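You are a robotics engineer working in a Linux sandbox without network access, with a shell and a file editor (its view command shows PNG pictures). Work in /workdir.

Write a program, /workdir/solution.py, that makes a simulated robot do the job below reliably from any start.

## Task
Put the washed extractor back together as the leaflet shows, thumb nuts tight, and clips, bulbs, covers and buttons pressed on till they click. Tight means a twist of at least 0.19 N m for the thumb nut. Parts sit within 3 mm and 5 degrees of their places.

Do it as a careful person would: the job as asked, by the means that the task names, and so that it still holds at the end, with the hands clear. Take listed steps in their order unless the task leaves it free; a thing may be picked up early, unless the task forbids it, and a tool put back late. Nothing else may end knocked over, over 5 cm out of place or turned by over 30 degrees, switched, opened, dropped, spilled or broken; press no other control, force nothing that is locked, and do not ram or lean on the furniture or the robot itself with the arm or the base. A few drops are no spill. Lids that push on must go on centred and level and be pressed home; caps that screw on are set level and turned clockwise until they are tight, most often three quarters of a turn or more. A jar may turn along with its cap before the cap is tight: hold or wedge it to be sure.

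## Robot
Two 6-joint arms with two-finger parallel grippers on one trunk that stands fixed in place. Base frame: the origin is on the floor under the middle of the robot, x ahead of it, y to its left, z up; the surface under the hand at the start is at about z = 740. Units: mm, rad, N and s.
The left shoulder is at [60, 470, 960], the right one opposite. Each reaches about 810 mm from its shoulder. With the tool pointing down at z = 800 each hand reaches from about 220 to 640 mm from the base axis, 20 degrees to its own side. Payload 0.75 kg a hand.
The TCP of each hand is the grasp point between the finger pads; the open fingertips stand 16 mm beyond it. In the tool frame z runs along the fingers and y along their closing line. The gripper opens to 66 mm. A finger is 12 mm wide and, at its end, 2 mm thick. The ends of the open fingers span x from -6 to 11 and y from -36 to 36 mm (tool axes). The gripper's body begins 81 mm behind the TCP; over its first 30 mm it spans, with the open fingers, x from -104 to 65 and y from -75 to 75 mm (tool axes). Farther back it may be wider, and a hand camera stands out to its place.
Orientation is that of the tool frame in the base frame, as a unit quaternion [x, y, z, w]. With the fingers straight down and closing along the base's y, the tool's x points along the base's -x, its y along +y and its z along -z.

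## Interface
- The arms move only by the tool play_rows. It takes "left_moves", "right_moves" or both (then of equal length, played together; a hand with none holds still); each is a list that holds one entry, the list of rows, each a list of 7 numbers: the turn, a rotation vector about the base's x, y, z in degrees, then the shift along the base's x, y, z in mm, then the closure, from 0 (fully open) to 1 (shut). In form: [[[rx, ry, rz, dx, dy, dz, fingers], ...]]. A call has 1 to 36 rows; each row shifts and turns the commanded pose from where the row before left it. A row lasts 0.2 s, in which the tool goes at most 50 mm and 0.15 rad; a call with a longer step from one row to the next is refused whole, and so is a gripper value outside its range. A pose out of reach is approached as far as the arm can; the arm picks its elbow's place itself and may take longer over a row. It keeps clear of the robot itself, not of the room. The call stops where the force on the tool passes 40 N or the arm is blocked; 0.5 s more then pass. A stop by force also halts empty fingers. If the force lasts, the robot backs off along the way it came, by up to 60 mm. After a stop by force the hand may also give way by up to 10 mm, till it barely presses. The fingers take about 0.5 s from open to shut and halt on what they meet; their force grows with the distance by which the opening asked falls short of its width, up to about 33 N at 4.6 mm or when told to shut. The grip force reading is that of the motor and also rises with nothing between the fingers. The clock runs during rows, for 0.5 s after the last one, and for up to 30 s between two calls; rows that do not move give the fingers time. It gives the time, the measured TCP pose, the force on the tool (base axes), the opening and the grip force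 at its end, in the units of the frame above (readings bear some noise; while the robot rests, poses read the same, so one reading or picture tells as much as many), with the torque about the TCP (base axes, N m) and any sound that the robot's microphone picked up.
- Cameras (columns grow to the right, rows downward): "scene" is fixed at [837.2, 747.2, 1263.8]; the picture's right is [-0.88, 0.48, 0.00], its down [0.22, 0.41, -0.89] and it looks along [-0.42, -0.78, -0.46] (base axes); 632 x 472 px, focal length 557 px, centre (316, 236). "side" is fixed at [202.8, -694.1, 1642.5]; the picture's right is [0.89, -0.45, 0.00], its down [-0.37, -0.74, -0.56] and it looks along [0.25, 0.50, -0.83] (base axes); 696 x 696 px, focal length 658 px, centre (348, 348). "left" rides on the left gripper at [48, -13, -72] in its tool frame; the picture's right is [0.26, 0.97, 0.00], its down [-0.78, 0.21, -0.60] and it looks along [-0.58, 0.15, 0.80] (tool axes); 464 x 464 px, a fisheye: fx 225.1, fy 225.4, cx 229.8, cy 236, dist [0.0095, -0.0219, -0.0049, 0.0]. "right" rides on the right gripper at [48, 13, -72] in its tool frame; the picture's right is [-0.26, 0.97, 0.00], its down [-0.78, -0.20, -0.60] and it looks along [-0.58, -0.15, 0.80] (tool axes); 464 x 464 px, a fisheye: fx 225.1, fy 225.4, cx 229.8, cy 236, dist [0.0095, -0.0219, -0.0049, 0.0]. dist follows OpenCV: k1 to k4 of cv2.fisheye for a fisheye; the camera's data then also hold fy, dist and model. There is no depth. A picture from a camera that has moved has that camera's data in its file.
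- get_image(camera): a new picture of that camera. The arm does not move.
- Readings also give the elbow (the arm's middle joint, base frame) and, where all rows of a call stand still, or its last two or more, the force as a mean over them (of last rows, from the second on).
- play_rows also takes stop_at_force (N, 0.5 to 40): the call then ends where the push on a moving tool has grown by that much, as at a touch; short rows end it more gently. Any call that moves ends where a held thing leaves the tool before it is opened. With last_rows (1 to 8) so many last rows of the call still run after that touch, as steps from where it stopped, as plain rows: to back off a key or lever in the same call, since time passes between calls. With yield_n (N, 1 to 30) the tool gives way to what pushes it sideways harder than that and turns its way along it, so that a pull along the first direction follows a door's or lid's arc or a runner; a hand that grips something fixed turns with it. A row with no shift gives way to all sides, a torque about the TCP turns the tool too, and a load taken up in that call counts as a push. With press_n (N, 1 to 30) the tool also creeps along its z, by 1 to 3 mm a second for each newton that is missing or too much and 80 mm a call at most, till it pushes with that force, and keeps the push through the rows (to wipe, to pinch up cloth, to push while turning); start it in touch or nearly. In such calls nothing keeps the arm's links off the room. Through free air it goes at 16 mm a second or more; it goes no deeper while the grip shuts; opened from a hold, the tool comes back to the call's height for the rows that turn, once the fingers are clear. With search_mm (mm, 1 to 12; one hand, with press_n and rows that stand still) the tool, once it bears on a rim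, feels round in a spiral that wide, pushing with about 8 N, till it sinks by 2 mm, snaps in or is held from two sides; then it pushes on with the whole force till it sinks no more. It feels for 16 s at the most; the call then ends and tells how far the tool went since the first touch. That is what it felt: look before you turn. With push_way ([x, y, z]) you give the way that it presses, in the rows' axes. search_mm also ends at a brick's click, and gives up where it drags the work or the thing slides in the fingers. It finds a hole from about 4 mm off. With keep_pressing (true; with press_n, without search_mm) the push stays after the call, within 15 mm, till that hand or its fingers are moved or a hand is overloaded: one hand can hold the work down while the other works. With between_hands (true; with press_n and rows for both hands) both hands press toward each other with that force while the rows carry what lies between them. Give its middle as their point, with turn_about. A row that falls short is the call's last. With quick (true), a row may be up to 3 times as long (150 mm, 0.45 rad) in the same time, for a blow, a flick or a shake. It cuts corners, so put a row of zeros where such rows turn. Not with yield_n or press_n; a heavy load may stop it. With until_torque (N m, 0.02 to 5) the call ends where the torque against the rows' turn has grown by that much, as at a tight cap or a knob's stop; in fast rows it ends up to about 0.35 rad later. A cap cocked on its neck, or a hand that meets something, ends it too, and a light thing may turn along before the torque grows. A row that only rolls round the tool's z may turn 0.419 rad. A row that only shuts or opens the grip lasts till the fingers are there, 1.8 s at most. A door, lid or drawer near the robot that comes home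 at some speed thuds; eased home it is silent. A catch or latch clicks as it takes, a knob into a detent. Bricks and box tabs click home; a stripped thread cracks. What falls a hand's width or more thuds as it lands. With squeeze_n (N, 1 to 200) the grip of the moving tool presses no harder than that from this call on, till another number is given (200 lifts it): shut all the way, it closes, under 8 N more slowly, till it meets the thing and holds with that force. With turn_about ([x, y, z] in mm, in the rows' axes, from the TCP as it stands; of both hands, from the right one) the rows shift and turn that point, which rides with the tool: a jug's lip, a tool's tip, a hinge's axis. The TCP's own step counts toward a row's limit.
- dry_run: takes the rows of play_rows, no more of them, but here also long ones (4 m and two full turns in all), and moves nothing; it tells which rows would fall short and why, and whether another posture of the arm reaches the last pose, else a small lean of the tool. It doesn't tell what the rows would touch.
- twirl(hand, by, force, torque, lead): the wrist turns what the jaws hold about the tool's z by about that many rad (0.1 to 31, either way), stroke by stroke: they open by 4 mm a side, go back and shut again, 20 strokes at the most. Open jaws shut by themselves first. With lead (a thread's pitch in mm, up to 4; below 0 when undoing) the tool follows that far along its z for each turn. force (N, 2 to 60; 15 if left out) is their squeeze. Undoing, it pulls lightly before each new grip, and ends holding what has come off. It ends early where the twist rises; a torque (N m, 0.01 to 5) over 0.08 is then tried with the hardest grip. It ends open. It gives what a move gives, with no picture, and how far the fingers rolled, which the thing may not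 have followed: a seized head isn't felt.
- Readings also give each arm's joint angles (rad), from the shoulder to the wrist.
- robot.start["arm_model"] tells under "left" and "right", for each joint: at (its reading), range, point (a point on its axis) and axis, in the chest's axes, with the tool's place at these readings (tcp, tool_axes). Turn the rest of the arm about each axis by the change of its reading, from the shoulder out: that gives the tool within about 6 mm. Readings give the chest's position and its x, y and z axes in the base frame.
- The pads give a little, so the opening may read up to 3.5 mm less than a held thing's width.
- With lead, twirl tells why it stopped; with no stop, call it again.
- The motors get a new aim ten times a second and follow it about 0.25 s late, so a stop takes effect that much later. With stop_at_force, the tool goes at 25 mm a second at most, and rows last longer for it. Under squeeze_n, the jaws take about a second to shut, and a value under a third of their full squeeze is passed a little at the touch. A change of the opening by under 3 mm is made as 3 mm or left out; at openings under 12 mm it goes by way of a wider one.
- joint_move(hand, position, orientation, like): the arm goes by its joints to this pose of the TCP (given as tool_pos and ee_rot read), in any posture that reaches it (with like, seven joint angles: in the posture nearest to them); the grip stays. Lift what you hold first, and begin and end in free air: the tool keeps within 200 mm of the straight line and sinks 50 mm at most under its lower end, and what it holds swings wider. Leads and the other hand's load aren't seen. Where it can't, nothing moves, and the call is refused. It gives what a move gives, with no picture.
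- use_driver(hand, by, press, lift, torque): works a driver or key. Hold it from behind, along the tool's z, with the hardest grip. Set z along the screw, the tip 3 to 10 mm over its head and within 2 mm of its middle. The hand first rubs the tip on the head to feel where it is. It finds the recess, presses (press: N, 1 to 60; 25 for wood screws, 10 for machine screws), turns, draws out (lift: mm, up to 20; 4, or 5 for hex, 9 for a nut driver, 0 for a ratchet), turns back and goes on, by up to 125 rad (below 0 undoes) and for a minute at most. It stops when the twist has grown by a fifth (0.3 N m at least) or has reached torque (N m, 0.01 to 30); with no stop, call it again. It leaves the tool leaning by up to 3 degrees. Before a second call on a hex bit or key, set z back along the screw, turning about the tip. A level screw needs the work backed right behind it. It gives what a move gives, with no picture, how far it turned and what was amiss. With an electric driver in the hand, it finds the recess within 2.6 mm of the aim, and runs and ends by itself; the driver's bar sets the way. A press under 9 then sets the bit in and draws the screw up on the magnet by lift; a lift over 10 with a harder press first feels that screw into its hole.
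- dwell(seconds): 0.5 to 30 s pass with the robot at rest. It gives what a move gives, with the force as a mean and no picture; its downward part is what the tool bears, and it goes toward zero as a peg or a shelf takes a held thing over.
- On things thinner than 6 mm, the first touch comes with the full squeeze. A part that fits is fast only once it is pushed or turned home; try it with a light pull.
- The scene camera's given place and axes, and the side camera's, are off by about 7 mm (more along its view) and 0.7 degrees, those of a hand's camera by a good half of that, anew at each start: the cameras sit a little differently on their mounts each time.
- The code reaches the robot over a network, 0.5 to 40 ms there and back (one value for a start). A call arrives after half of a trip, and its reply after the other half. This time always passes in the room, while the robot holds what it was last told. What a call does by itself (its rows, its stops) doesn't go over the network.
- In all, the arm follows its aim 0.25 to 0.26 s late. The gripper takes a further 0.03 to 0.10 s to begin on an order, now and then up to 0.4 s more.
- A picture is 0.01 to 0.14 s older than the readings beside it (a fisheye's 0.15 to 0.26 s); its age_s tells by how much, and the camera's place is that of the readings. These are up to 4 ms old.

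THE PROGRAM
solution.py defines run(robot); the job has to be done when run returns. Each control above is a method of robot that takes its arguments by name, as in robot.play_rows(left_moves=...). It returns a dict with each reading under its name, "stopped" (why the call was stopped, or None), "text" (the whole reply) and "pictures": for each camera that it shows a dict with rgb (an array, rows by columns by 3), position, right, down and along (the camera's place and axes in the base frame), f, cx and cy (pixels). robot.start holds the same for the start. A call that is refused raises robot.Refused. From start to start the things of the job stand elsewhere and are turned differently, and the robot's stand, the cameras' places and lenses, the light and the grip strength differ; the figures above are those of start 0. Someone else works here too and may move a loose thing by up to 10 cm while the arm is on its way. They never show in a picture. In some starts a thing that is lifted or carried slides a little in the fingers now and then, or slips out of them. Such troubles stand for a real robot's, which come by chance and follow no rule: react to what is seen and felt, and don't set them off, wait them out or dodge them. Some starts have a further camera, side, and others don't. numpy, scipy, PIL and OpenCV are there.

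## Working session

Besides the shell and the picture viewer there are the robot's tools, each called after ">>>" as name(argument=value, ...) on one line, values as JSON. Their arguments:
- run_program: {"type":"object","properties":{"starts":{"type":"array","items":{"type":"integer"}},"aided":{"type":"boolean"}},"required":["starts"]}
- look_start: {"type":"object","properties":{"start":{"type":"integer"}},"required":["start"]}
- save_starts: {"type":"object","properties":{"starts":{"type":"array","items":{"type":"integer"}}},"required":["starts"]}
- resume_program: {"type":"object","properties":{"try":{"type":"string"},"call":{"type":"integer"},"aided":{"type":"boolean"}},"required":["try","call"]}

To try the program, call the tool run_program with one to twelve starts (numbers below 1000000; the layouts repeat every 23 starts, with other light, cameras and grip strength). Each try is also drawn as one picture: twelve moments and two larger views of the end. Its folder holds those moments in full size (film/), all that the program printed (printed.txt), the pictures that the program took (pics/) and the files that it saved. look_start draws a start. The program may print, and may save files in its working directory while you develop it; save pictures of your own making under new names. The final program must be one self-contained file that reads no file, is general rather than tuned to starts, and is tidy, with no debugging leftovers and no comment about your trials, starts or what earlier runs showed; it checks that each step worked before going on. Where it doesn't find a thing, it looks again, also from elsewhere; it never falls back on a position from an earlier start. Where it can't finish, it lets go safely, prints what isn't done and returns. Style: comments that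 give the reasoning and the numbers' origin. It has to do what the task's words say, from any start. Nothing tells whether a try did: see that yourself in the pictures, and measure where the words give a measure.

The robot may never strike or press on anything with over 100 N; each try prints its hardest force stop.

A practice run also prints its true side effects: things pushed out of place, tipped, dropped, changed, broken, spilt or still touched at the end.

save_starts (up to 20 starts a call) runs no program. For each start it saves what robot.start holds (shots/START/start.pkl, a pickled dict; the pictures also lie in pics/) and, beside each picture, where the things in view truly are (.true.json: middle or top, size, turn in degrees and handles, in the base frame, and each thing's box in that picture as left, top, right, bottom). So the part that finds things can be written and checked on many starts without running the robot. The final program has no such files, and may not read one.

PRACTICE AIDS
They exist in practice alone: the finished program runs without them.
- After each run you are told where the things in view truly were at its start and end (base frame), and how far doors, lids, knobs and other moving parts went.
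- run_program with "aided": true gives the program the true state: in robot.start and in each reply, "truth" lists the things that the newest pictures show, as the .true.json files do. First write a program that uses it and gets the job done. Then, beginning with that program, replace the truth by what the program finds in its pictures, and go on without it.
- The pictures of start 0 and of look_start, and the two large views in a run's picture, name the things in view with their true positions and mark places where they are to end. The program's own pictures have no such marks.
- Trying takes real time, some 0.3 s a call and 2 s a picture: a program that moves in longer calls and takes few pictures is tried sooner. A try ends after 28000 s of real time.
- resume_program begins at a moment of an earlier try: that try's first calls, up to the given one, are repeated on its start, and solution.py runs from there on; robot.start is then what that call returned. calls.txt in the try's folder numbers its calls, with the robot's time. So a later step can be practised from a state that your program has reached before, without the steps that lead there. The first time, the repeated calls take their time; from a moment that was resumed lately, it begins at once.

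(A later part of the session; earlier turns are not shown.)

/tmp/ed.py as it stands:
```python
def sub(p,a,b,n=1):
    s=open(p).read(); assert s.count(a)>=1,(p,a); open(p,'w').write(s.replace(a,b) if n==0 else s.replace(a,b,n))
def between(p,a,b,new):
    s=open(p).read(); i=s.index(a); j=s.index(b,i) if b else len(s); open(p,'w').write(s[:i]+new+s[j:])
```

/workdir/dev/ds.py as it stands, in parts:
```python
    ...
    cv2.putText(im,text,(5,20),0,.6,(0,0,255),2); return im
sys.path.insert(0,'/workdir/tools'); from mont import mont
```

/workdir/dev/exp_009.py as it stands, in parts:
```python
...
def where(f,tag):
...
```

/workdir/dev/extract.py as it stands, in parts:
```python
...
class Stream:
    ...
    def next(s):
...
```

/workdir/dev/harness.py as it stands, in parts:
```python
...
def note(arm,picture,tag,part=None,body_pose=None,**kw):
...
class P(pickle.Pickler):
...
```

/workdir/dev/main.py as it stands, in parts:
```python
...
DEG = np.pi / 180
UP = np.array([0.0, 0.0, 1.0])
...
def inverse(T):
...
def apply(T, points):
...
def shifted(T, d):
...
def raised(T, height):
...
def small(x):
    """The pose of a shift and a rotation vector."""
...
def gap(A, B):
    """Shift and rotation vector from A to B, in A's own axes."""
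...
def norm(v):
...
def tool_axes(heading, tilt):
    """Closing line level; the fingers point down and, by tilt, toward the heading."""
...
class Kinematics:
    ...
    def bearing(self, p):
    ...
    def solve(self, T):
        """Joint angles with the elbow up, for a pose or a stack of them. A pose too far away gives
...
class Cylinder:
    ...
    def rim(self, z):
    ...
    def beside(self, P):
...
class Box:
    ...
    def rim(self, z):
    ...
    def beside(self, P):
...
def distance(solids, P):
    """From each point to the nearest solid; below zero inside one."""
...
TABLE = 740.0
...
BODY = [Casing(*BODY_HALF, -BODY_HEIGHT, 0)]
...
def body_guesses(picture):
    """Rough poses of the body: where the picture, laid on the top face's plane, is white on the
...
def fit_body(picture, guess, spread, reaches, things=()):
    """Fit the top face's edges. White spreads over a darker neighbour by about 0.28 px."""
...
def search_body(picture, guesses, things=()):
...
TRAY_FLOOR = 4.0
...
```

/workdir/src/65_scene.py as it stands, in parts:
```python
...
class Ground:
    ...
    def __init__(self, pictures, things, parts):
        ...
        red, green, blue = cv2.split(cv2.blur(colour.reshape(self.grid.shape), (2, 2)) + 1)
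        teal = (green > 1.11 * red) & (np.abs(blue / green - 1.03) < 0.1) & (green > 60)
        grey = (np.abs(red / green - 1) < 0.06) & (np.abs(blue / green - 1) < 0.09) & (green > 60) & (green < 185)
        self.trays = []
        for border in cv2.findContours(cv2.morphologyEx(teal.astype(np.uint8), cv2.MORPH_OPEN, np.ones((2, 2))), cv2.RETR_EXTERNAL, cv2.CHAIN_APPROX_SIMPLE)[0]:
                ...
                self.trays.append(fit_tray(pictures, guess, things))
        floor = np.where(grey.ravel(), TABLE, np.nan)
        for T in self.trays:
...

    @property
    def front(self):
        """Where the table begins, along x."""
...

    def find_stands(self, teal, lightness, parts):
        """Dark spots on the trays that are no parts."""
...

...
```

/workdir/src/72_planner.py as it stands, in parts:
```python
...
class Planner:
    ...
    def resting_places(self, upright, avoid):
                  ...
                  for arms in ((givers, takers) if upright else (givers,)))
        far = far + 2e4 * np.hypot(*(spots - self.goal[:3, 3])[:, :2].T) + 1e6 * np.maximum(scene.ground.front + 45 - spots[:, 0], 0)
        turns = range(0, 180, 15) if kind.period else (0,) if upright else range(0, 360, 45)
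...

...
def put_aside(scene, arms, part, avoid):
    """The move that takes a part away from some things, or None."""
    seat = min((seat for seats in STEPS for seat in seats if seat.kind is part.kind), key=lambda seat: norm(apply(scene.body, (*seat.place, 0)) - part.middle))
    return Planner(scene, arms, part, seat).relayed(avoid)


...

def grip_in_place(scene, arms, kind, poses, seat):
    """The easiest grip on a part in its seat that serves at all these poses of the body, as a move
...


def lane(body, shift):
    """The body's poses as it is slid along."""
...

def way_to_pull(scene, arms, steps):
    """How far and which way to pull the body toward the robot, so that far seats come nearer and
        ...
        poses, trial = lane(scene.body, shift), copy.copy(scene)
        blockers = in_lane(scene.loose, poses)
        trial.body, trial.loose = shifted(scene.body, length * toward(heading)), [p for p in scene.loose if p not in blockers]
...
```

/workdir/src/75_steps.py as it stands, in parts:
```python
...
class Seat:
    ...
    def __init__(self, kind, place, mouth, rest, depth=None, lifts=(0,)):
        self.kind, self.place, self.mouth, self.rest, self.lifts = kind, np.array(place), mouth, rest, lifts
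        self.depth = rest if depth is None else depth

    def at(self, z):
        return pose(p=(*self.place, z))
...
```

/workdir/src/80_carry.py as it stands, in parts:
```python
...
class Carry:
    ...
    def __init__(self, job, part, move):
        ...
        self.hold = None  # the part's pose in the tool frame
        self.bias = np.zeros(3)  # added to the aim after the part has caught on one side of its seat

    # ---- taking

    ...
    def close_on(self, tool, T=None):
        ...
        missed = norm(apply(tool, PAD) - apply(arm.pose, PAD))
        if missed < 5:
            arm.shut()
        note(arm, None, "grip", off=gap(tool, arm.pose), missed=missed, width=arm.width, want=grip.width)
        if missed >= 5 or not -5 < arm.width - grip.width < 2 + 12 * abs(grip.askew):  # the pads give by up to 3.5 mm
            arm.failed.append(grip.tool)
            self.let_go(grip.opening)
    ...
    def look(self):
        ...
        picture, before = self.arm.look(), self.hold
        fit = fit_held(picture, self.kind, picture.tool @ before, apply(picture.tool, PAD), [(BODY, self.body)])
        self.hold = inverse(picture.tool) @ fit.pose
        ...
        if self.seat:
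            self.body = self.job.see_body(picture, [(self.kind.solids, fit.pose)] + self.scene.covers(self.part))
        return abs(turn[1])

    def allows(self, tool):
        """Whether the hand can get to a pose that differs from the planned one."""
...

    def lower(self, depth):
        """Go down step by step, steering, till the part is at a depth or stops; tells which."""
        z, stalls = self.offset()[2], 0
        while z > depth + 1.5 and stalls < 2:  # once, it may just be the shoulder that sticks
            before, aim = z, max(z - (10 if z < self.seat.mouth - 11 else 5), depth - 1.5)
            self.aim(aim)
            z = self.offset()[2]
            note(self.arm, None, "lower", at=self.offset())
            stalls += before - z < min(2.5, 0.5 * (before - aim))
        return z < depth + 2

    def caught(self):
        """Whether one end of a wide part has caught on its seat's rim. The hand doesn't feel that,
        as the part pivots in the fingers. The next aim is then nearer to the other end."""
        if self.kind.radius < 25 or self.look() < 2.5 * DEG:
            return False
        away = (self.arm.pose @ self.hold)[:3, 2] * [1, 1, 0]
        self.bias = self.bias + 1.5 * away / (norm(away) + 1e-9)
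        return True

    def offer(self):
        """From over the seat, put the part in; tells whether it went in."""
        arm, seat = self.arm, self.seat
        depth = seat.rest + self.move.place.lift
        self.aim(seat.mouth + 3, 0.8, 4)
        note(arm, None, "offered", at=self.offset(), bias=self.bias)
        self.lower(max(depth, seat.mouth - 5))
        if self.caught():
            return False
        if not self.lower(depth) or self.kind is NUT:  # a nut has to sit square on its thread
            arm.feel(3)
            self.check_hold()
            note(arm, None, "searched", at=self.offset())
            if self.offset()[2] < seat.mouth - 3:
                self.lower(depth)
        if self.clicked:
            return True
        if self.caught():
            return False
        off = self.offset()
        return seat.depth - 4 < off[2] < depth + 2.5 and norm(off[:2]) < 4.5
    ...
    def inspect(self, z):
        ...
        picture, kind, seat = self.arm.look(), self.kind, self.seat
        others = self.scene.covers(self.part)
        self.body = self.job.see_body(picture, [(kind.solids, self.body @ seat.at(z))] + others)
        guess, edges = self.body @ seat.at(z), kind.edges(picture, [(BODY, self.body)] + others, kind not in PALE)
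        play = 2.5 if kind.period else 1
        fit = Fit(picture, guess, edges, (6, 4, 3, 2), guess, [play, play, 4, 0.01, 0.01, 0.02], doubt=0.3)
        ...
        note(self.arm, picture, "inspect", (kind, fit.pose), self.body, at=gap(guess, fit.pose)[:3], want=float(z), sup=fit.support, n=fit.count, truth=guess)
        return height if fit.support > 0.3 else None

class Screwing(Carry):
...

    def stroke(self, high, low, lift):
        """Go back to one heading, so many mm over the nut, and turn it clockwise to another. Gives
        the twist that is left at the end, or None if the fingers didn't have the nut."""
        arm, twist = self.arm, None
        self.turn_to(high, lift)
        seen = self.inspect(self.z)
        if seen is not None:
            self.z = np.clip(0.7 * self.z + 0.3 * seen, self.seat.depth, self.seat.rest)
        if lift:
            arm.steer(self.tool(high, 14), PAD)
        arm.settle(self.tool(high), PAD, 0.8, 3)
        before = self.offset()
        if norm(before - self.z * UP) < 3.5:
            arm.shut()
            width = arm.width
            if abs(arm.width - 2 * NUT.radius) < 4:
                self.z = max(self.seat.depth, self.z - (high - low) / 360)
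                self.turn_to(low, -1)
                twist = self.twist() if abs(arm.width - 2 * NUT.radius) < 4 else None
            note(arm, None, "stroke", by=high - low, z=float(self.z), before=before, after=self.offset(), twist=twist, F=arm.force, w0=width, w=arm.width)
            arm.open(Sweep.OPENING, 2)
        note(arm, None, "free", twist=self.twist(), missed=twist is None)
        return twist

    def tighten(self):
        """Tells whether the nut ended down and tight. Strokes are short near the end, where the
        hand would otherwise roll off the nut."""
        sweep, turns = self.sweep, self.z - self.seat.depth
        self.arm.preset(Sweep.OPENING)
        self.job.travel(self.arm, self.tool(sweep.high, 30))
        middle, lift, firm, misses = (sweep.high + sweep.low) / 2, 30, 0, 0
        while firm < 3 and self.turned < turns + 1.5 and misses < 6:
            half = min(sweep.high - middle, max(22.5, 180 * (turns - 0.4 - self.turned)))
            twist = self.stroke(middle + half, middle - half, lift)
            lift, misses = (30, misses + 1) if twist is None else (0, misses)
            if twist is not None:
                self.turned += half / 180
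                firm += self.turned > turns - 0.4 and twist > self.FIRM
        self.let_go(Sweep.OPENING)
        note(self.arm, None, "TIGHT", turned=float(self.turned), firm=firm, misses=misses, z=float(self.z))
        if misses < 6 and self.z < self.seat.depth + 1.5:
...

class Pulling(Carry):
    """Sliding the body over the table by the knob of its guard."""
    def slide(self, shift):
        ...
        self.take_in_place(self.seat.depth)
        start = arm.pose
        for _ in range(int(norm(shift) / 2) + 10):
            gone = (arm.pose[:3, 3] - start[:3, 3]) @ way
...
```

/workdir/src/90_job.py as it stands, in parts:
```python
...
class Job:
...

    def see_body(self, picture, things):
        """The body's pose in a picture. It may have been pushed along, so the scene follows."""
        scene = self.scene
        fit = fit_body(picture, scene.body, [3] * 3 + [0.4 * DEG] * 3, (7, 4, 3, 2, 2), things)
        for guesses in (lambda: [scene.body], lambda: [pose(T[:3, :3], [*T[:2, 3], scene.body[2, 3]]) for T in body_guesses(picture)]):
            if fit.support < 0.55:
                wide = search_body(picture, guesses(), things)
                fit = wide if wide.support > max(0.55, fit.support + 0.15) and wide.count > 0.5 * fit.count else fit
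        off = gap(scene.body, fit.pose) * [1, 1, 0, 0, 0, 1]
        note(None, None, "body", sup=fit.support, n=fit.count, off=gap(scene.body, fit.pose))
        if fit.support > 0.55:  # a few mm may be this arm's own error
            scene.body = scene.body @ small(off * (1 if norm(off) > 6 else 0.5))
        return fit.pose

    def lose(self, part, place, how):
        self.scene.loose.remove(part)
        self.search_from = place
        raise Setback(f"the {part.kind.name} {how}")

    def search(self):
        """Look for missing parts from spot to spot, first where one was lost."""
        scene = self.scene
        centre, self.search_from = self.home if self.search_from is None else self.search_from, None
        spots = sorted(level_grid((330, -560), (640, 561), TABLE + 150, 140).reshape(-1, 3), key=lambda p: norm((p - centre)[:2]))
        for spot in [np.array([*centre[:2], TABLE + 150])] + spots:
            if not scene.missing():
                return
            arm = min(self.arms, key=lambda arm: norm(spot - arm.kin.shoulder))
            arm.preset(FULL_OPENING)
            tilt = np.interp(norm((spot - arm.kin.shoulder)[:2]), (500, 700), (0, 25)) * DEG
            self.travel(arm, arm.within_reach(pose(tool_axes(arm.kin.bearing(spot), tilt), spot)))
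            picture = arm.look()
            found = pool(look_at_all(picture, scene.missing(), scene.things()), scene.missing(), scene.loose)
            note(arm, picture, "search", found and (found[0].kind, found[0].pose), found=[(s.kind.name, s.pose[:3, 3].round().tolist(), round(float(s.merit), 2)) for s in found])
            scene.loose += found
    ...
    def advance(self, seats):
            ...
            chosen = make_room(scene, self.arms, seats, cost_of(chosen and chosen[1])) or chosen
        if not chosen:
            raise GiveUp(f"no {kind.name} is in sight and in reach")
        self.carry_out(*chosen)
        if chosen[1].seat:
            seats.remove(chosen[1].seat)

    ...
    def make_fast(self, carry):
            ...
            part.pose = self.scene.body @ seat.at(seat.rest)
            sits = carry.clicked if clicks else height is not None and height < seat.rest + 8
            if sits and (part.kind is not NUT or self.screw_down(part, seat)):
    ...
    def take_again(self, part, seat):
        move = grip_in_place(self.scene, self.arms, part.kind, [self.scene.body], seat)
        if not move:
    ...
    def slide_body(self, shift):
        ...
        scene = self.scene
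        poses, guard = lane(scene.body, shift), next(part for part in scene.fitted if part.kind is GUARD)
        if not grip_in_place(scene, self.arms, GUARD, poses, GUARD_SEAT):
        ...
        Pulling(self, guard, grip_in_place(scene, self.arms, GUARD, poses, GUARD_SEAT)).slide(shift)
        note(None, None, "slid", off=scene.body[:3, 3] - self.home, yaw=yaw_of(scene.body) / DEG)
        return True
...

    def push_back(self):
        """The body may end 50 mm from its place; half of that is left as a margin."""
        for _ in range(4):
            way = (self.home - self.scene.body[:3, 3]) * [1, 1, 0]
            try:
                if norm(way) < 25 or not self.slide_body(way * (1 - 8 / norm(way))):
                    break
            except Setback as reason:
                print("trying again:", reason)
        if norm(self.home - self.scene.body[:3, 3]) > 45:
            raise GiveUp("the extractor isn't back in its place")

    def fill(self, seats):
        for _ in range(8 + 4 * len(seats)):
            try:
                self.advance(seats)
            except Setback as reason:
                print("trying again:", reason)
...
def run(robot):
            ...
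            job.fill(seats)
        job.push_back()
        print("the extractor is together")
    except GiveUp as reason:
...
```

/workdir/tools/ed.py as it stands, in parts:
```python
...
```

```bash
cd /workdir && cat > /tmp/e2.py <<'E'
import sys; sys.path.insert(0,'/workdir/tools')
from ed import *
S='src/65_scene.py'
sub(S," & (green > 60) & (green < 185)\n"," & (green > 60)\n")
between(S,"        floor = np.where(grey.ravel(), TABLE, np.nan)","    def find_stands(",'''        corners = np.vstack([apply(T, TRAY.rim(0)[:, :3]) for T in self.trays] or [P])
        covered = (grey | teal)[np.abs(self.grid[:, 0, 1]) < 450].mean(0) > 0.5
        # The room's floor can be grey too, but the trays stand at most 35 mm from the table's edge.
        self.front = max(self.grid[0, np.argmax(covered), 0], corners[:, 0].min() - 35)
        on_table = (P[:, 0] > self.front + 10) & (P[:, 1] > corners[:, 1].min()) & (P[:, 1] < corners[:, 1].max())
        floor = np.where(grey.ravel() & on_table, TABLE, np.nan)
        for T in self.trays:
            off = TRAY.beside(apply(inverse(T), P))
            floor[off < 8] = np.nan
            floor[off < -8] = TABLE + TRAY_FLOOR
        self.floor = floor.reshape(teal.shape)
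        self.stands = self.find_stands(teal, green, parts)

''')
L='src/72_planner.py'
sub(L,"1e6 * np.maximum(scene.ground.front + 45 - spots[:, 0], 0)","3e6 * np.maximum(scene.ground.front + 50 - spots[:, 0], 0)")
between(L,"def grip_in_place(","def lane(",'''def grip_in_place(scene, arms, kind, seat, shift=None):
    """The easiest grip on a part in its seat, as a move that goes nowhere; or None. If the body is
    to be slid by it, it has to serve all along the way."""
    moves, T = [], scene.body @ seat.at(seat.depth)
    for arm in arms:
        options = Options(arm, kind, T, scene.obstacles(None, [(kind, T)]))
        for grip in (grip for some in options.by_key.values() for grip in some if shift is not None):
            way = shift / norm(shift)
            lever = abs(np.cross(T[:3, 3] - arm.kin.shoulder, way)[2])  # the waist stalls at 20 N on about 500 mm
            sideways = norm(np.cross(grip.tool[:3, 1], way))  # friction alone then holds the knob
            grip.cost = max(grip.cost, *strain(arm, np.array(lane(grip.tool, shift)))) + 1.5 * max(0, lever - 450) + 50 * sideways ** 2
        options.rank()
        grip = options.easiest()
        moves += [Move(arm, grip, grip, T, seat)] if cost_of(grip) < np.inf else []
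    return cheapest(moves)


''')
between(L,"def lane(","def way_to_pull(",'''def lane(T, shift):
    """The poses of a thing as it is slid along."""
    return [shifted(T, share * shift) for share in np.linspace(0, 1, int(norm(shift) / 15) + 2)[1:]]


def in_lane(parts, body, shift):
    """The parts that the body would run into, or come so near that the hand couldn't get at them."""
    def hindered(part):
        now, *later = (distance(BODY, apply(inverse(T) @ part.pose, part.kind.rims[:, :3])).min() for T in (body, *lane(body, shift)))
        return min(later) < 12 or later[-1] < min(45, now - 15)

    return list(filter(hindered, parts))


''')
sub(L,"blockers = in_lane(scene.loose, poses)","blockers = in_lane(scene.loose, scene.body, shift)")
sub(L,'''    seat = min((seat for seats in STEPS''','''    seat = min((seat for seats in STEPS''')

C='src/80_carry.py'
sub(C,'''        self.bias = np.zeros(3)  # added to the aim after the part has caught on one side of its seat
''','''        self.bias = np.zeros(3)  # added to the aim after the part has caught on one side of its seat
        self.pushed = False  # whether it has been pushed against something
''')
sub(C,'''        if missed < 5:
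            arm.shut()
''','''        if missed < 5:
            if abs(grip.askew) > 20 * DEG:
                arm.shut(6)  # a hard squeeze would shoot it out before it has turned
            arm.shut()
''')
sub(C,"apply(picture.tool, PAD), [(BODY, self.body)])","apply(picture.tool, PAD), [(BODY, self.body)], self.pushed)")
between(C,"    def lower(self, depth):","    @property\n    def clicked",'''    def lower(self, depth):
        """Go down step by step, steering, till the part is at a depth or stops; tells which."""
        z, stalls = self.offset()[2], 0
        while z > depth + 1.5 and stalls < 2:  # once, it may just be the shoulder that sticks
            before, aim = z, max(z - (10 if z < self.seat.mouth - 11 else 5), depth - 1.5)
            self.aim(aim)
            z = self.offset()[2]
            note(self.arm, None, "lower", at=self.offset())
            stalls += before - z < min(2.5, 0.5 * (before - aim))
        return z < depth + self.seat.slop

    def caught(self):
        """Whether the part has caught on one side of its seat. The hand doesn't feel that, as the
        part pivots in the fingers. The next aim is then nearer to the other side."""
        wide = self.kind.radius > 25
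        if not (wide or self.pushed) or self.look() < (2.5 if wide else 12) * DEG:
            return False
        away = (self.arm.pose @ self.hold)[:3, 2] * [1, 1, 0]
        self.bias = self.bias + 1.5 * wide * away / (norm(away) + 1e-9)
        return True

    def offer(self, insist):
        """From over the seat, put the part in; tells whether it went in. Unless told to insist,
        a part that stands on the very mouth isn't pushed."""
        arm, seat = self.arm, self.seat
        depth = seat.rest + self.move.place.lift
        self.aim(seat.mouth + 3, 0.8, 5)
        note(arm, None, "offered", at=self.offset(), bias=self.bias)
        self.lower(max(depth, seat.mouth - 5))
        if self.caught() or (self.offset()[2] > seat.mouth - 1.5 and not insist):
            return False
        if not self.lower(depth) or self.kind is NUT:  # a nut has to sit square on its thread
            self.pushed |= self.offset()[2] > seat.mouth - 3
            arm.feel(3)
            self.check_hold()
            note(arm, None, "searched", at=self.offset())
            if self.offset()[2] < seat.mouth - 3:
                self.lower(depth)
        if self.clicked:
            return True
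        if self.caught():
            return False
        off = self.offset()
        return seat.depth - 4 < off[2] < depth + seat.slop and norm(off[:2]) < 4.5

    def insert(self):
        """Tells whether the part went into its seat."""
        arm, seat = self.arm, self.seat
        self.bring(self.tool_at(seat.mouth + 30))
        self.look()
        arm.sounds, deepest = "", seat.rest + self.move.place.lift
        for attempt in range(5):
            if attempt:
                arm.line(raised(arm.pose, seat.mouth + 10 - self.offset()[2]))
            if self.allows(self.tool_at(deepest)):
                self.aim(seat.mouth + 12, 2.0, 3)
                self.look()
            if not self.allows(self.tool_at(deepest)):
                break
            if self.offer(insist=attempt > 0):
                return True
        arm.failed.append(self.move.place.tool)
        return False

''')
sub(C,"return height if fit.support > 0.3 else None","return height if fit.support > 0.4 else None")
between(C,"    def stroke(self, high","class Pulling",'''    def stroke(self, high, low, lift):
        """Go back to one heading, so many mm over the nut, and turn it clockwise to another. Gives
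        the twist that is left at the end, or None if the fingers didn't have the nut."""
        arm, twist = self.arm, None
        self.turn_to(high, lift)
        seen = self.inspect(self.z)
        if seen is not None:
            self.z = np.clip(0.7 * self.z + 0.3 * seen, self.seat.depth, self.seat.rest)
        if lift:
            arm.steer(self.tool(high, 14), PAD)
        arm.settle(self.tool(high), PAD, 0.8, 3)
        arm.settle(self.tool(high), PAD, 2.0, 4)
        before = self.offset() - self.z * UP
        if norm(before[:2]) < 3.5 and abs(before[2]) < 4:
            arm.shut()
            if seen is None and arm.width < NUT.radius:
                self.let_go(Sweep.OPENING)
                self.job.lose(self.part, apply(arm.pose, PAD), "has come off its stud")
            if self.holds_nut:
                self.z = max(self.seat.depth, self.z - (high - low) / 360)
                self.turn_to(low, -1)
                twist = self.twist() if self.holds_nut else None
            note(arm, None, "stroke", by=high - low, z=float(self.z), before=before, after=self.offset(), twist=twist, F=arm.force, w=arm.width)
            arm.open(Sweep.OPENING, 2)
        note(arm, None, "free" if twist is not None else "MISS", twist=self.twist(), before=before)
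        return twist

    @property
    def holds_nut(self):
        return abs(self.arm.width - 2 * NUT.radius) < 4

    def tighten(self):
        """Tells whether the nut ended down and tight. Strokes are short near the end, where the
        hand would otherwise roll off the nut."""
        sweep, turns = self.sweep, self.z - self.seat.depth
        self.arm.preset(Sweep.OPENING)
        self.job.travel(self.arm, self.tool(sweep.high, 30))
        middle, lift, firm, misses = (sweep.high + sweep.low) / 2, 30, 0, 0.0
        while firm < 3 and self.turned < turns + 1.5 and misses < 4:
            half = min(sweep.high - middle, max(22.5, 180 * (turns - 0.4 - self.turned)))
            twist = self.stroke(middle + half, middle - half, lift)
            lift, misses = (30, misses + 1) if twist is None else (0, max(0, misses - 0.5))
            if twist is not None:
                self.turned += half / 180
                firm += self.turned > turns - 0.4 and twist > self.FIRM
        self.let_go(Sweep.OPENING)
        note(self.arm, None, "TIGHT", turned=float(self.turned), firm=firm, misses=misses, z=float(self.z))
        if misses < 4 and self.z < self.seat.depth + 1.5:
            return True
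        self.arm.failed.append(self.tool(middle))
        return False


''')
between(C,"        start = arm.pose\n        for _ in range(int(norm(shift) / 2)",None,'''        start, width = arm.pose, arm.width
        for _ in range(int(norm(shift) / 2) + 10):
            gone = (arm.pose[:3, 3] - start[:3, 3]) @ way
            if gone > norm(shift) - 3 or arm.width < width - 2 or arm.pose[2, 3] > start[2, 3] + 5:
                break  # there, or the fingers are coming off the knob
            ahead = shifted(start, (gone + 20) * way)
            target = shifted(ahead, 0.7 * (arm.pose[:3, 3] - ahead[:3, 3]) * [1, 1, 0])
            arm.drive([arm.kin.solve(target)], 0, [force * way])
            step = (arm.pose[:3, 3] - start[:3, 3]) @ way - gone
            note(arm, None, "pull", force=force, step=step, off=arm.pose[:3, 3] - start[:3, 3], turn=np.degrees(gap(start, arm.pose)[3:]), F=arm.force, w=arm.width)
            force = np.clip(force + 0.4 * (5 - step), 0, 30)
        arm.relax()
        self.scene.body = shifted(self.body, gone * way)
        if gone < norm(shift) - 10:
            arm.failed.append(start)
        self.let_go(self.move.pick.opening)
        self.job.find_body(arm)

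''')
sub('src/75_steps.py','''        self.depth = rest if depth is None else depth
''','''        self.depth = rest if depth is None else depth
        self.slop = max(2.5, 0.25 * (mouth - rest))  # from so much higher it can only drop home
''')
J='src/90_job.py'
between(J,"    def see_body(","    def lose(",'''    def see_body(self, picture, things):
        """The body's pose in a picture, or None. It may have been pushed along, so the scene follows."""
        scene = self.scene
        fit = fit_body(picture, scene.body, [3] * 3 + [0.4 * DEG] * 3, (7, 4, 3, 2, 2), things)
        for guesses in (lambda: [scene.body], lambda: [pose(T[:3, :3], [*T[:2, 3], scene.body[2, 3]]) for T in body_guesses(picture)]):
            if fit.support < 0.55:
                wide = search_body(picture, guesses(), things)
                fit = wide if wide.support > max(0.55, fit.support + 0.15) and wide.count > 0.5 * fit.count else fit
        off = gap(scene.body, fit.pose) * [1, 1, 0, 0, 0, 1]
        note(None, None, "body", sup=fit.support, n=fit.count, off=gap(scene.body, fit.pose))
        if fit.support < 0.5:
            return None
        scene.body = scene.body @ small(off * (1 if norm(off) > 6 else 0.5))  # a few mm may be this arm's own error
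        return fit.pose

    def look_down(self, spot, arm=None):
        """A picture from over a spot, by the nearer arm unless one is named."""
        arm = arm or min(self.arms, key=lambda arm: norm(spot - arm.kin.shoulder))
        arm.preset(FULL_OPENING)
        tilt = np.interp(norm((spot - arm.kin.shoulder)[:2]), (500, 700), (0, 25)) * DEG
        self.travel(arm, arm.within_reach(pose(tool_axes(arm.kin.bearing(spot), tilt), spot)))
        return arm.look()

    def find_body(self, first):
        """After a slide: look at the body from well over it, with one arm and if need be the other."""
        for arm, height in itertools.product(sorted(self.arms, key=lambda arm: arm is not first), (100, 170)):
            picture = self.look_down(self.scene.body[:3, 3] + [-30, 0, height], arm)
            if any(self.see_body(picture, self.scene.covers()) is not None for _ in range(2)):
                note(arm, picture, "found", None, self.scene.body)
                return
        raise GiveUp("the extractor isn't to be seen")

''')
between(J,"            arm = min(self.arms, key=lambda arm: norm(spot - arm.kin.shoulder))\n            arm.preset","            found = pool(","            picture = self.look_down(spot)\n")
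sub(J,'note(arm, picture, "search"','note(None, picture, "search"')
sub(J,'''        if not chosen:
            raise GiveUp(f"no {kind.name} is in sight and in reach")
''','''        if not chosen:
            if kind not in scene.missing() and self.push_back():  # the pulled body may be what hems the part in
                return
            raise GiveUp(f"no {kind.name} is in sight and in reach")
''')
sub(J,"move = grip_in_place(self.scene, self.arms, part.kind, [self.scene.body], seat)","move = grip_in_place(self.scene, self.arms, part.kind, seat)")
sub(J,"height < seat.rest + 8","height < seat.rest + 9")
between(J,"        poses, guard = lane(scene.body, shift)",'        note(None, None, "slid"','''        if not grip_in_place(scene, self.arms, GUARD, GUARD_SEAT, shift):
            return False
        for part in in_lane(scene.loose, scene.body, shift):
            aside = put_aside(scene, self.arms, part, [(BODY, T) for T in lane(scene.body, 1.15 * shift)])
            if not aside:
                return False
            self.carry_out(part, aside)
        note(None, None, "SLIDE", shift=shift)
        guard = next(part for part in scene.fitted if part.kind is GUARD)
        Pulling(self, guard, grip_in_place(scene, self.arms, GUARD, GUARD_SEAT, shift)).slide(shift)
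''')
between(J,"    def push_back(self):","    def fill(",'''    def push_back(self):
        """Slide the body to where it stood; tells whether it was slid. It may end 50 mm from
        there, and half of that is left as a margin."""
        way = (self.home - self.scene.body[:3, 3]) * [1, 1, 0]
        return norm(way) > 25 and self.slide_body(way * (1 - 6 / norm(way)))

    def tidy_up(self):
        for _ in range(5):
            try:
                if not self.push_back():
                    break
            except Setback as reason:
                print("trying again:", reason)
        if norm(self.home - self.scene.body[:3, 3]) > 45:
            raise GiveUp("the extractor isn't back in its place")

''')
sub(J,"        job.push_back()\n","        job.tidy_up()\n")
sub(C,'''            self.body = self.job.see_body(picture, [(self.kind.solids, fit.pose)] + self.scene.covers(self.part))
''','''            self.see_body(picture, fit.pose)
''')
sub(C,'''    def allows(self, tool):''','''    def see_body(self, picture, T):
        """Take the body's pose from a picture in which the part is at T."""
        seen = self.job.see_body(picture, [(self.kind.solids, T)] + self.scene.covers(self.part))
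        self.body = self.body if seen is None else seen

    def allows(self, tool):''')
sub(C,'''        others = self.scene.covers(self.part)
        self.body = self.job.see_body(picture, [(kind.solids, self.body @ seat.at(z))] + others)
        guess, edges = self.body @ seat.at(z), kind.edges(picture, [(BODY, self.body)] + others, kind not in PALE)
''','''        self.see_body(picture, self.body @ seat.at(z))
        guess, edges = self.body @ seat.at(z), kind.edges(picture, [(BODY, self.body)] + self.scene.covers(self.part), kind not in PALE)
''')
sub('dev/harness.py','job.push_back()','job.tidy_up()')
E
python3 /tmp/e2.py && bash tools/build.sh && cat tools/fakeall.sh && sed -n 1,200p dev/fake.py | head -120
```

```text
cd /workdir; (python3 dev/fake.py 0 1 2 3 4 5 6 7 8 9 10 11 > /tmp/fa.txt 2>&1 &  python3 dev/fake.py 12 13 14 15 16 17 18 19 20 21 22 > /tmp/fb.txt 2>&1; wait); cat /tmp/fa.txt /tmp/fb.txt | paste - - - | sed -E 's/[ \t]+/ /g; s/short 0//g; s/END \[\] sim [0-9]+//'
"""kinematic smoke test of the whole job: python3 dev/fake.py LAYOUT..."""
import sys; sys.path.insert(0,'/workdir/dev')
from harness import *
import harness, types
from plan import scene_of
class Fake:
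    Refused=RuntimeError
    def __init__(s,n):
        s.start=pickle.load(open(f'/workdir/shots/{n}/start.pkl','rb')); s.cmd={}; s.w={'left':66,'right':66}; s.t=0; s.grip=20; s.short=0
    def reply(s,text=''):
        r=dict(text=text,stopped=None,time_s=s.t)
        for k,T in s.cmd.items(): r.update({k+'_ee_rot':Rotation.from_matrix(T[:3,:3]).as_quat(),k+'_tool_pos':T[:3,3].copy(),k+'_width':s.w[k],k+'_wrist_force':[0,0,0],k+'_wrist_torque':[0,0,.4],k+'_grip_force':0})
        return r
    def dwell(s,seconds): s.t+=seconds; return s.reply()
    def get_image(s,camera): return dict(pictures={camera:s.start['pictures'][camera]},text='')
    def play_rows(s,**kw):
        k='left' if 'left_moves' in kw else 'right'; rows=kw[k+'_moves'][0]; assert 1<=len(rows)<=36
        for r in rows:
            assert norm(r[:3])*DEG<=.15 and norm(r[3:6])<=50 and 0<=r[6]<=1,r
            T=s.cmd[k]; s.cmd[k]=pose(from_rotvec(np.array(r[:3])*DEG)@T[:3,:3],T[:3,3]+r[3:6]); s.w[k]=s.grip if r[6]==1 else 66*(1-r[6])
            s.short+=s.kin[k].reach_left(s.cmd[k])<-6
        s.t+=.2*len(rows)+.5; return s.reply()
def fitted(T): return types.SimpleNamespace(pose=T,support=1.,count=200)
main.fit_resting=lambda p,k,T,*a,**kw:Sighting(k,T,1.)
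main.fit_held=lambda p,k,T,*a:fitted(T)
main.fit_body=lambda p,T,*a:fitted(T)
main.Fit=lambda p,T,*a,**kw:fitted(T)
real=harness.note; main.note=lambda arm,picture,*a,**kw:real(arm,None,*a,**kw)
close=Carry.close_on
def close_on(s,*a): F.grip=s.move.pick.width; close(s,*a)
Carry.close_on=close_on
def press(s,force): s.sounds+='heard: snap'
Arm.press=press
Arm.look=lambda s:(s.read(s.robot.dwell(seconds=.6)),types.SimpleNamespace(tool=s.pose,pose=s.pose@s.mount))[1]
for n in sys.argv[1:]:
    os.makedirs(f'/tmp/fake{n}',exist_ok=True); os.chdir(f'/tmp/fake{n}'); S['f']=None; t=time.time()
    F=Fake(n); arms,sc=scene_of(n); robot=wrap_robot(F); job=Job(robot); F.kin={a.name:a.kin for a in arms}
    for a,b in zip(job.arms,arms):
        a.kin,a.parking=b.kin,b.parking; F.cmd[a.name]=a.parking; a.dead_band=lambda:np.zeros(6); a.command=a.kin.forward
    for a in job.arms: a.read(F.reply())
    job.scene=sc; job.home=sc.body[:3,3]; harness.save=lambda *a:None; print(n,end=' '); full(robot,job); print(f'   sim {F.t:.0f} cpu {time.time()-t:.0f} short {F.short}',flush=True)
    L=open('notes.txt').read().split('\n'); import re; o=[]; n=0
    for l in L:
        if ' SLIDE' in l: o.append('SLIDE'+re.sub(r'\.\d','',l.split('shift=')[1]))
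        m=re.search(r'(\w) MOVE (.*) at=.*tilts=\[(\S+) (\S+)\] cost=(\S+) to=(\S+)',l)
        if m:
            n+=1
            if float(m[4])>33 and not 'bulb' in m[2] or float(m[5])>190 and m[6]=='seat': o.append(f"{m[2][:5]}:{m[1]}{float(m[3]):.0f}/{float(m[4]):.0f}{'' if m[6]=='seat' else '>'}c{float(m[5]):.0f}")
        m=re.search(r'SWEEP +tilt=(\S+) by=(\S+)',l)
        if m and float(m[1])>30: o.append(f'sweep{m[1]}/{float(m[2]):.0f}')
    print('  ',n,'moves',' '.join(o),flush=True)
```

```bash
cd /workdir && cat > tools/final.py <<'E'
"""dev/main.py without the notes -> the given file"""
import re,sys,ast
src=open('/workdir/dev/main.py').read()
out=[l for l in src.split('\n') if not re.match(r'\s*note\(',l)]
s='\n'.join(out).rstrip('\n')+'\n'
s=re.sub(r'\n+(# -{60,}\n# \S)',r'\n\n\n\1',s)
s=re.sub(r'\n{4,}','\n\n\n',s)
ast.parse(s); assert 'note(' not in s
open(sys.argv[1],'w').write(s); print(len(s.split('\n')),'lines, longest',max(map(len,s.split('\n'))))
E
python3 tools/final.py /tmp/final.py; bash tools/fakeall.sh
```

```text
2329 lines, longest 201
0 END ["'Ground' object has no attribute 'front'", "'Ground' object has no attribute 'front'", "'Ground' object has no attribute 'front'", "'Ground' object has no attribute 'front'", "'Ground' object has no attribute 'front'", "'Ground' object has no attribute 'front'"] sim 639 cpu 2  12 moves 
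1 END ["'Ground' object has no attribute 'front'", "'Ground' object has no attribute 'front'"] sim 814 cpu 3  16 moves 
2 END ["'Ground' object has no attribute 'front'", "'Ground' object has no attribute 'front'", "'Ground' object has no attribute 'front'", "'Ground' object has no attribute 'front'"] sim 795 cpu 2  14 moves 
3 END ["'Ground' object has no attribute 'front'", "'Ground' object has no attribute 'front'", "'Ground' object has no attribute 'front'", "'Ground' object has no attribute 'front'"] sim 705 cpu 2  14 moves 
4 END ["'Ground' object has no attribute 'front'", "'Ground' object has no attribute 'front'"] sim 841 cpu 3  16 moves 
5 END ["'Ground' object has no attribute 'front'", "'Ground' object has no attribute 'front'", "'Ground' object has no attribute 'front'", "'Ground' object has no attribute 'front'"] sim 704 cpu 2  14 moves 
6 END ["'Ground' object has no attribute 'front'"] sim 1125 cpu 3  17 moves sweep40/75
7 END ["'Ground' object has no attribute 'front'", "'Ground' object has no attribute 'front'", "'Ground' object has no attribute 'front'", "'Ground' object has no attribute 'front'", "'Ground' object has no attribute 'front'", "'Ground' object has no attribute 'front'", "'Ground' object has no attribute 'front'", "'Ground' object has no attribute 'front'", "'Ground' object has no attribute 'front'"] sim 550 cpu 2  9 moves 
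8 END ["'Ground' object has no attribute 'front'", "'Ground' object has no attribute 'front'", "'Ground' object has no attribute 'front'", "'Ground' object has no attribute 'front'", "'Ground' object has no attribute 'front'", "'Ground' object has no attribute 'front'", "'Ground' object has no attribute 'front'", "'Ground' object has no attribute 'front'"] sim 769 cpu 4  10 moves 
9 END ["'Ground' object has no attribute 'front'", "'Ground' object has no attribute 'front'", "'Ground' object has no attribute 'front'", "'Ground' object has no attribute 'front'", "'Ground' object has no attribute 'front'", "'Ground' object has no attribute 'front'", "'Ground' object has no attribute 'front'"] sim 645 cpu 2  11 moves 
10 END ["'Ground' object has no attribute 'front'", "'Ground' object has no attribute 'front'", "'Ground' object has no attribute 'front'", "'Ground' object has no attribute 'front'"] sim 848 cpu 3  14 moves 
11 END ["'Ground' object has no attribute 'front'", "'Ground' object has no attribute 'front'", "'Ground' object has no attribute 'front'"] sim 768 cpu 2  15 moves 
12 END ["'Ground' object has no attribute 'front'", "'Ground' object has no attribute 'front'", "'Ground' object has no attribute 'front'", "'Ground' object has no attribute 'front'"] sim 863 cpu 3  14 moves sweep32/75
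13 END ["'Ground' object has no attribute 'front'", "'Ground' object has no attribute 'front'", "'Ground' object has no attribute 'front'"] sim 778 cpu 2  15 moves 
14 END ["'Ground' object has no attribute 'front'", "'Ground' object has no attribute 'front'", "'Ground' object has no attribute 'front'", "'Ground' object has no attribute 'front'"] sim 703 cpu 2  14 moves 
15 END ["'Ground' object has no attribute 'front'", "'Ground' object has no attribute 'front'"] sim 1082 cpu 3  16 moves 
16 END ["'Ground' object has no attribute 'front'", "'Ground' object has no attribute 'front'"] sim 901 cpu 2  16 moves sweep32/75
17 END ["'Ground' object has no attribute 'front'", "'Ground' object has no attribute 'front'", "'Ground' object has no attribute 'front'", "'Ground' object has no attribute 'front'", "'Ground' object has no attribute 'front'", "'Ground' object has no attribute 'front'", "'Ground' object has no attribute 'front'", "'Ground' object has no attribute 'front'"] sim 619 cpu 2  10 moves 
18 END ["'Ground' object has no attribute 'front'", "'Ground' object has no attribute 'front'", "'Ground' object has no attribute 'front'", "'Ground' object has no attribute 'front'"] sim 714 cpu 2  14 moves 
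19 END ["'Ground' object has no attribute 'front'", "'Ground' object has no attribute 'front'", "'Ground' object has no attribute 'front'", "'Ground' object has no attribute 'front'", "'Ground' object has no attribute 'front'", "'Ground' object has no attribute 'front'", "'Ground' object has no attribute 'front'", "'Ground' object has no attribute 'front'"] sim 577 cpu 2  10 moves 
20 END ["'Ground' object has no attribute 'front'", "'Ground' object has no attribute 'front'", "'Ground' object has no attribute 'front'", "'Ground' object has no attribute 'front'"] sim 844 cpu 2  14 moves sweep32/75
21 END ["'Ground' object has no attribute 'front'", "'Ground' object has no attribute 'front'", "'Ground' object has no attribute 'front'", "'Ground' object has no attribute 'front'"] sim 699 cpu 2  14 moves 
22 END ["'Ground' object has no attribute 'front'", "'Ground' object has no attribute 'front'", "'Ground' object has no attribute 'front'", "'Ground' object has no attribute 'front'", "'Ground' object has no attribute 'front'", "'Ground' object has no attribute 'front'", "'Ground' object has no attribute 'front'"] sim 678 cpu 2  11 moves 
```

```bash
cd /workdir && cat dev/plan.py | head -40; ls /workdir/dev /workdir/cache 2>/dev/null | head -60
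```

```text
import sys; sys.path.insert(0,'/workdir/dev')
from harness import *
def scene_of(n):
    job=U(open(f'/workdir/data/scenes/{n}.pkl','rb')).load() if str(n).isdigit() else restore(n,min(int(os.path.basename(f)[:-4]) for f in glob.glob(f'/workdir/runs/{n}/ck/*.pkl')))
    return job.arms,job.scene
def d(m):
    f=lambda T:str(round(tilt_of(T)))
    return f"{m.arm.name[0]}{f(m.pick.tool)}"+(f"/{f(m.place.tool)}" if f(m.pick.tool)!=f(m.place.tool) else '')+(f'^{m.place.lift}' if m.place.lift else '')+(f'~{m.pick.askew/DEG:.0f}' if m.pick.askew else '')+(f'!{m.pick.cost:.0f}' if m.pick.cost>110 else '')+(f'!!{m.place.cost:.0f}' if m.place.cost>(170 if m.seat else 130) else '')
def hard(m): return abs(tilt_of(m.place.tool))>33 or m.pick.cost>110 or m.place.cost>170
if __name__=='__main__':
  for n in sys.argv[1:]:
    arms,sc=scene_of(n); t=time.time(); out=[]; home=sc.body; moves=0
    for step in STEPS:
        seats=list(step); k=0
        while seats:
            kind=seats[0].kind; c=choose(sc,arms,seats); k+=1
            if not c or c[1].cost>200:
                r=make_room(sc,arms,seats,cost_of(c and c[1]))
                if r and k<12: out.append(f'room({kind.name[:4]} {cost_of(c and c[1]):.0f}) '+r[0].kind.name[:4]+' '+d(r[1])); r[0].pose=r[1].goal; moves+=1; continue
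            if k<6 and (not c or c[1].pick.cost>110) and any(f.kind is GUARD for f in sc.fitted):
                p=c[0] if c else [p for p in sc.loose if p.kind is kind][0]; sh=way_to_pull(sc,arms,p)
                if sh is not None:
                    poses=lane(sc.body,sh); B=in_lane(sc.loose,poses); g=grip_in_place(sc,arms,GUARD,poses,STEPS[2][0]); out.append(f'PULL{sh[:2].round().tolist()} {g and d(g)}')
                    for b in B:
                        m=put_aside(sc,arms,b,[(BODY,T) for T in poses]); out.append('aside '+b.kind.name[:4]+' '+(d(m) if m else 'FAIL')); moves+=1
                        if m: b.pose=m.goal
                    sc.body=poses[-1]; continue
            if not c or k>14:
                Q=[p for p in sc.loose if p.kind is kind]
                out.append(kind.name[:5]+f' FAIL{[p.pose[:2,3].round().tolist() for p in Q]}')
                for p,s in zip(Q,seats): sc.loose.remove(p); sc.fitted.append(Sighting(kind,s.at(s.depth),1))
                break
            p,m=c; s=m.seat; moves+=1
            if not s:
                if hard(m) or kind is BULB: out.append(kind.name[:4]+' '+d(m)+'>'+('L' if is_lying(m.goal) else '')+('B' if m.goal[2,3]>770 else ''))
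                p.pose=m.goal; continue
            if hard(m): out.append(kind.name[:4]+' '+d(m))
            sc.loose.remove(p); sc.fitted.append(Sighting(kind,s.at(s.depth),1)); seats.remove(s)
    if sc.body is not home: g=grip_in_place(sc,arms,GUARD,[home],STEPS[2][0]); out.append(f'BACK {g and d(g)}')
    print(n,f'{time.time()-t:.0f}s {moves}:',' | '.join(out).replace('.0',''),flush=True)
/workdir/dev:
__pycache__
ba_body.py
cal.pkl
calib.py
det.py
dims.py
ds.py
ev_det.py
ev_find.py
ev_held.py
exp_009.py
extract.py
fake.py
harness.py
hyst.py
joints.py
jt.py
kin.py
main.py
main014.py
maps.py
notes.py
nuts.py
old_80_job.py.txt
parts_data.py
piv.py
plan.py
presses.py
rec.py
resurvey.py
sect.py
sv.py
sv2.py
vis.py
why.py
```

```bash
cd /workdir && python3 - <<'E'
import sys; sys.path.insert(0,'tools')
from ed import *
sub('dev/plan.py',"    return job.arms,job.scene\n","""    g=job.scene.ground
    if not hasattr(g,'front'):
        c=np.vstack([apply(T,TRAY.rim(0)[:,:3]) for T in g.trays]); g.front=max(g.grid[0,np.argmax(np.isfinite(g.floor[np.abs(g.grid[:,0,1])<450]).mean(0)>0.5),0],c[:,0].min()-35)
        g.floor[(g.floor==TABLE)&((g.grid[...,0]<g.front+10)|(g.grid[...,1]<c[:,1].min())|(g.grid[...,1]>c[:,1].max()))]=np.nan
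    return job.arms,job.scene
""")
E
cat dev/resurvey.py; cat dev/rec.py; ls runs/016_start66 | head -20; bash tools/fakeall.sh
```

```text
import sys; sys.path.insert(0,'/workdir/dev')
from calib import *
from rec import Replay
for run in sys.argv[1:]:
    robot=Replay(run); arms=[Arm(robot,h) for h in('left','right')]; t=time.time()
    b0=locate_body(arms,robot); pics,body,views,fingers=survey(arms,b0)
    r=np.array([gap(inverse(M),inverse(body)@p.pose) for a,p,M in views])
    print(run,[sum(a is b for b,_,_ in views) for a in arms],body[:3,3],round(yaw_of(body)/DEG,1),np.abs(r).max(0)/[1,1,1,DEG,DEG,DEG],f'{time.time()-t:.0f}s',np.r_[arms[0].offsets,arms[1].offsets].round(3)/DEG//.5/2)
    pickle.dump((body,{a.name:(a.offsets,a.mount) for a in arms}),open(f'/workdir/runs/{run}/cal.pkl','wb'))
import pickle,time,numpy as np
class Rec:
    """logging proxy: replies (without pixels) go to log.pkl, one pickle per call"""
    def __init__(s,robot,echo=False):
        s.r=robot; s.start=robot.start; s.Refused=robot.Refused; s.f=open('log.pkl','wb'); s.n=0; s.echo=echo; s.truth=robot.start.get('truth'); s.t=0; s.tag=''
        pickle.dump(('start',{},robot.start,''),s.f)
    def __getattr__(s,name):
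        def call(**kw):
            r=getattr(s.r,name)(**kw); s.n+=1; s.t=r.get('time_s',s.t)
            if r.get('truth'): s.truth=r['truth']
            pickle.dump((name,kw,{k:v for k,v in r.items() if k!="text" or name!="get_image"},s.tag),s.f); s.f.flush()
            if name!='get_image':
                ex=[l for l in r['text'].split('\n') if not l.startswith(('time_s','left_','right_','chest','left joints','right joints'))]
                if ex and s.echo: print(f'   [{s.n} {name} t={s.t}]',' | '.join(ex))
            return r
        return call
def load(d):
    f=open(f'/workdir/runs/{d}/log.pkl','rb'); o=[]
    while True:
        try: o.append(pickle.load(f))
        except EOFError: return o
class Replay:
    """gives the logged replies in order, whatever is asked"""
    def __init__(s,run):
        s.L=load(run); s.start=s.L[0][2]; s.i=0; s.Refused=RuntimeError; s.tag=''
    def __getattr__(s,name):
        def call(**kw):
            s.i+=1
            while s.L[s.i][0]!=name: s.i+=1
            return s.L[s.i][2]
        return call
    def things(s):
        out={}
        for n,kw,r,t in s.L[:s.i+1]:
            for t in r.get('truth') or []: out[(t['name'],tuple(t['centre']))]=t
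        return list(out.values())
calls.txt
ck
film
film.png
log.pkl
notes.txt
o
pics
printed.txt
solution.py
0  cpu 18  26 moves greas:l-35/-35c225
1  cpu 14  23 moves sweep36/75
2  cpu 15  24 moves sweep40/60
3  cpu 11  24 moves 
4  cpu 15  26 moves SLIDE[-84 11 0] SLIDE[76 -10 0] SLIDE[43 -5 0]
5  cpu 13  25 moves 
6  cpu 15  24 moves sweep40/75 SLIDE[-69 9 0] SLIDE[64 -8 0] SLIDE[31 -4 0]
7  cpu 19  30 moves 
8  cpu 14  26 moves SLIDE[-34 -20 0] SLIDE[30 17 0]
9  cpu 29  30 moves SLIDE[-111 29 0] SLIDE[103 -27 0] SLIDE[65 -17 0] SLIDE[28 -7 0]
10  cpu 18  25 moves SLIDE[-111 -29 0] SLIDE[107 28 0] SLIDE[83 22 0] SLIDE[58 15 0] SLIDE[35 9 0]
11  cpu 14  23 moves 
12  cpu 14  23 moves sweep32/75 SLIDE[-54 -7 0] sweep40/75 clip:r40/40c242 SLIDE[46 6 0]
13  cpu 15  27 moves SLIDE[-70 0 0] SLIDE[65 -0 0] SLIDE[31 -0 0]
14  cpu 19  27 moves SLIDE[-54 -7 0] SLIDE[51 6 0] SLIDE[24 3 0]
15  cpu 11  23 moves SLIDE[-54 -7 0] SLIDE[46 6 0]
16  cpu 11  24 moves sweep32/75 SLIDE[-99 -13 0] SLIDE[94 12 0] SLIDE[60 8 0] SLIDE[26 3 0]
17  cpu 17  28 moves SLIDE[-114 15 0] SLIDE[106 -14 0] SLIDE[73 -9 0] SLIDE[39 -5 0]
18  cpu 15  24 moves 
19  cpu 23  29 moves SLIDE[-70 0 0] green:r40/40c243 SLIDE[63 0 0] SLIDE[36 0 0]
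20  cpu 14  25 moves sweep32/75 SLIDE[-114 15 0] SLIDE[108 -14 0] SLIDE[67 -8 0] SLIDE[25 -3 0]
21  cpu 11  24 moves 
22  cpu 38  28 moves SLIDE[-99 13 0] greas:l48/48>c330 greas:r36/36c208 SLIDE[94 -12 0] SLIDE[61 -8 0] SLIDE[28 -3 0]
```

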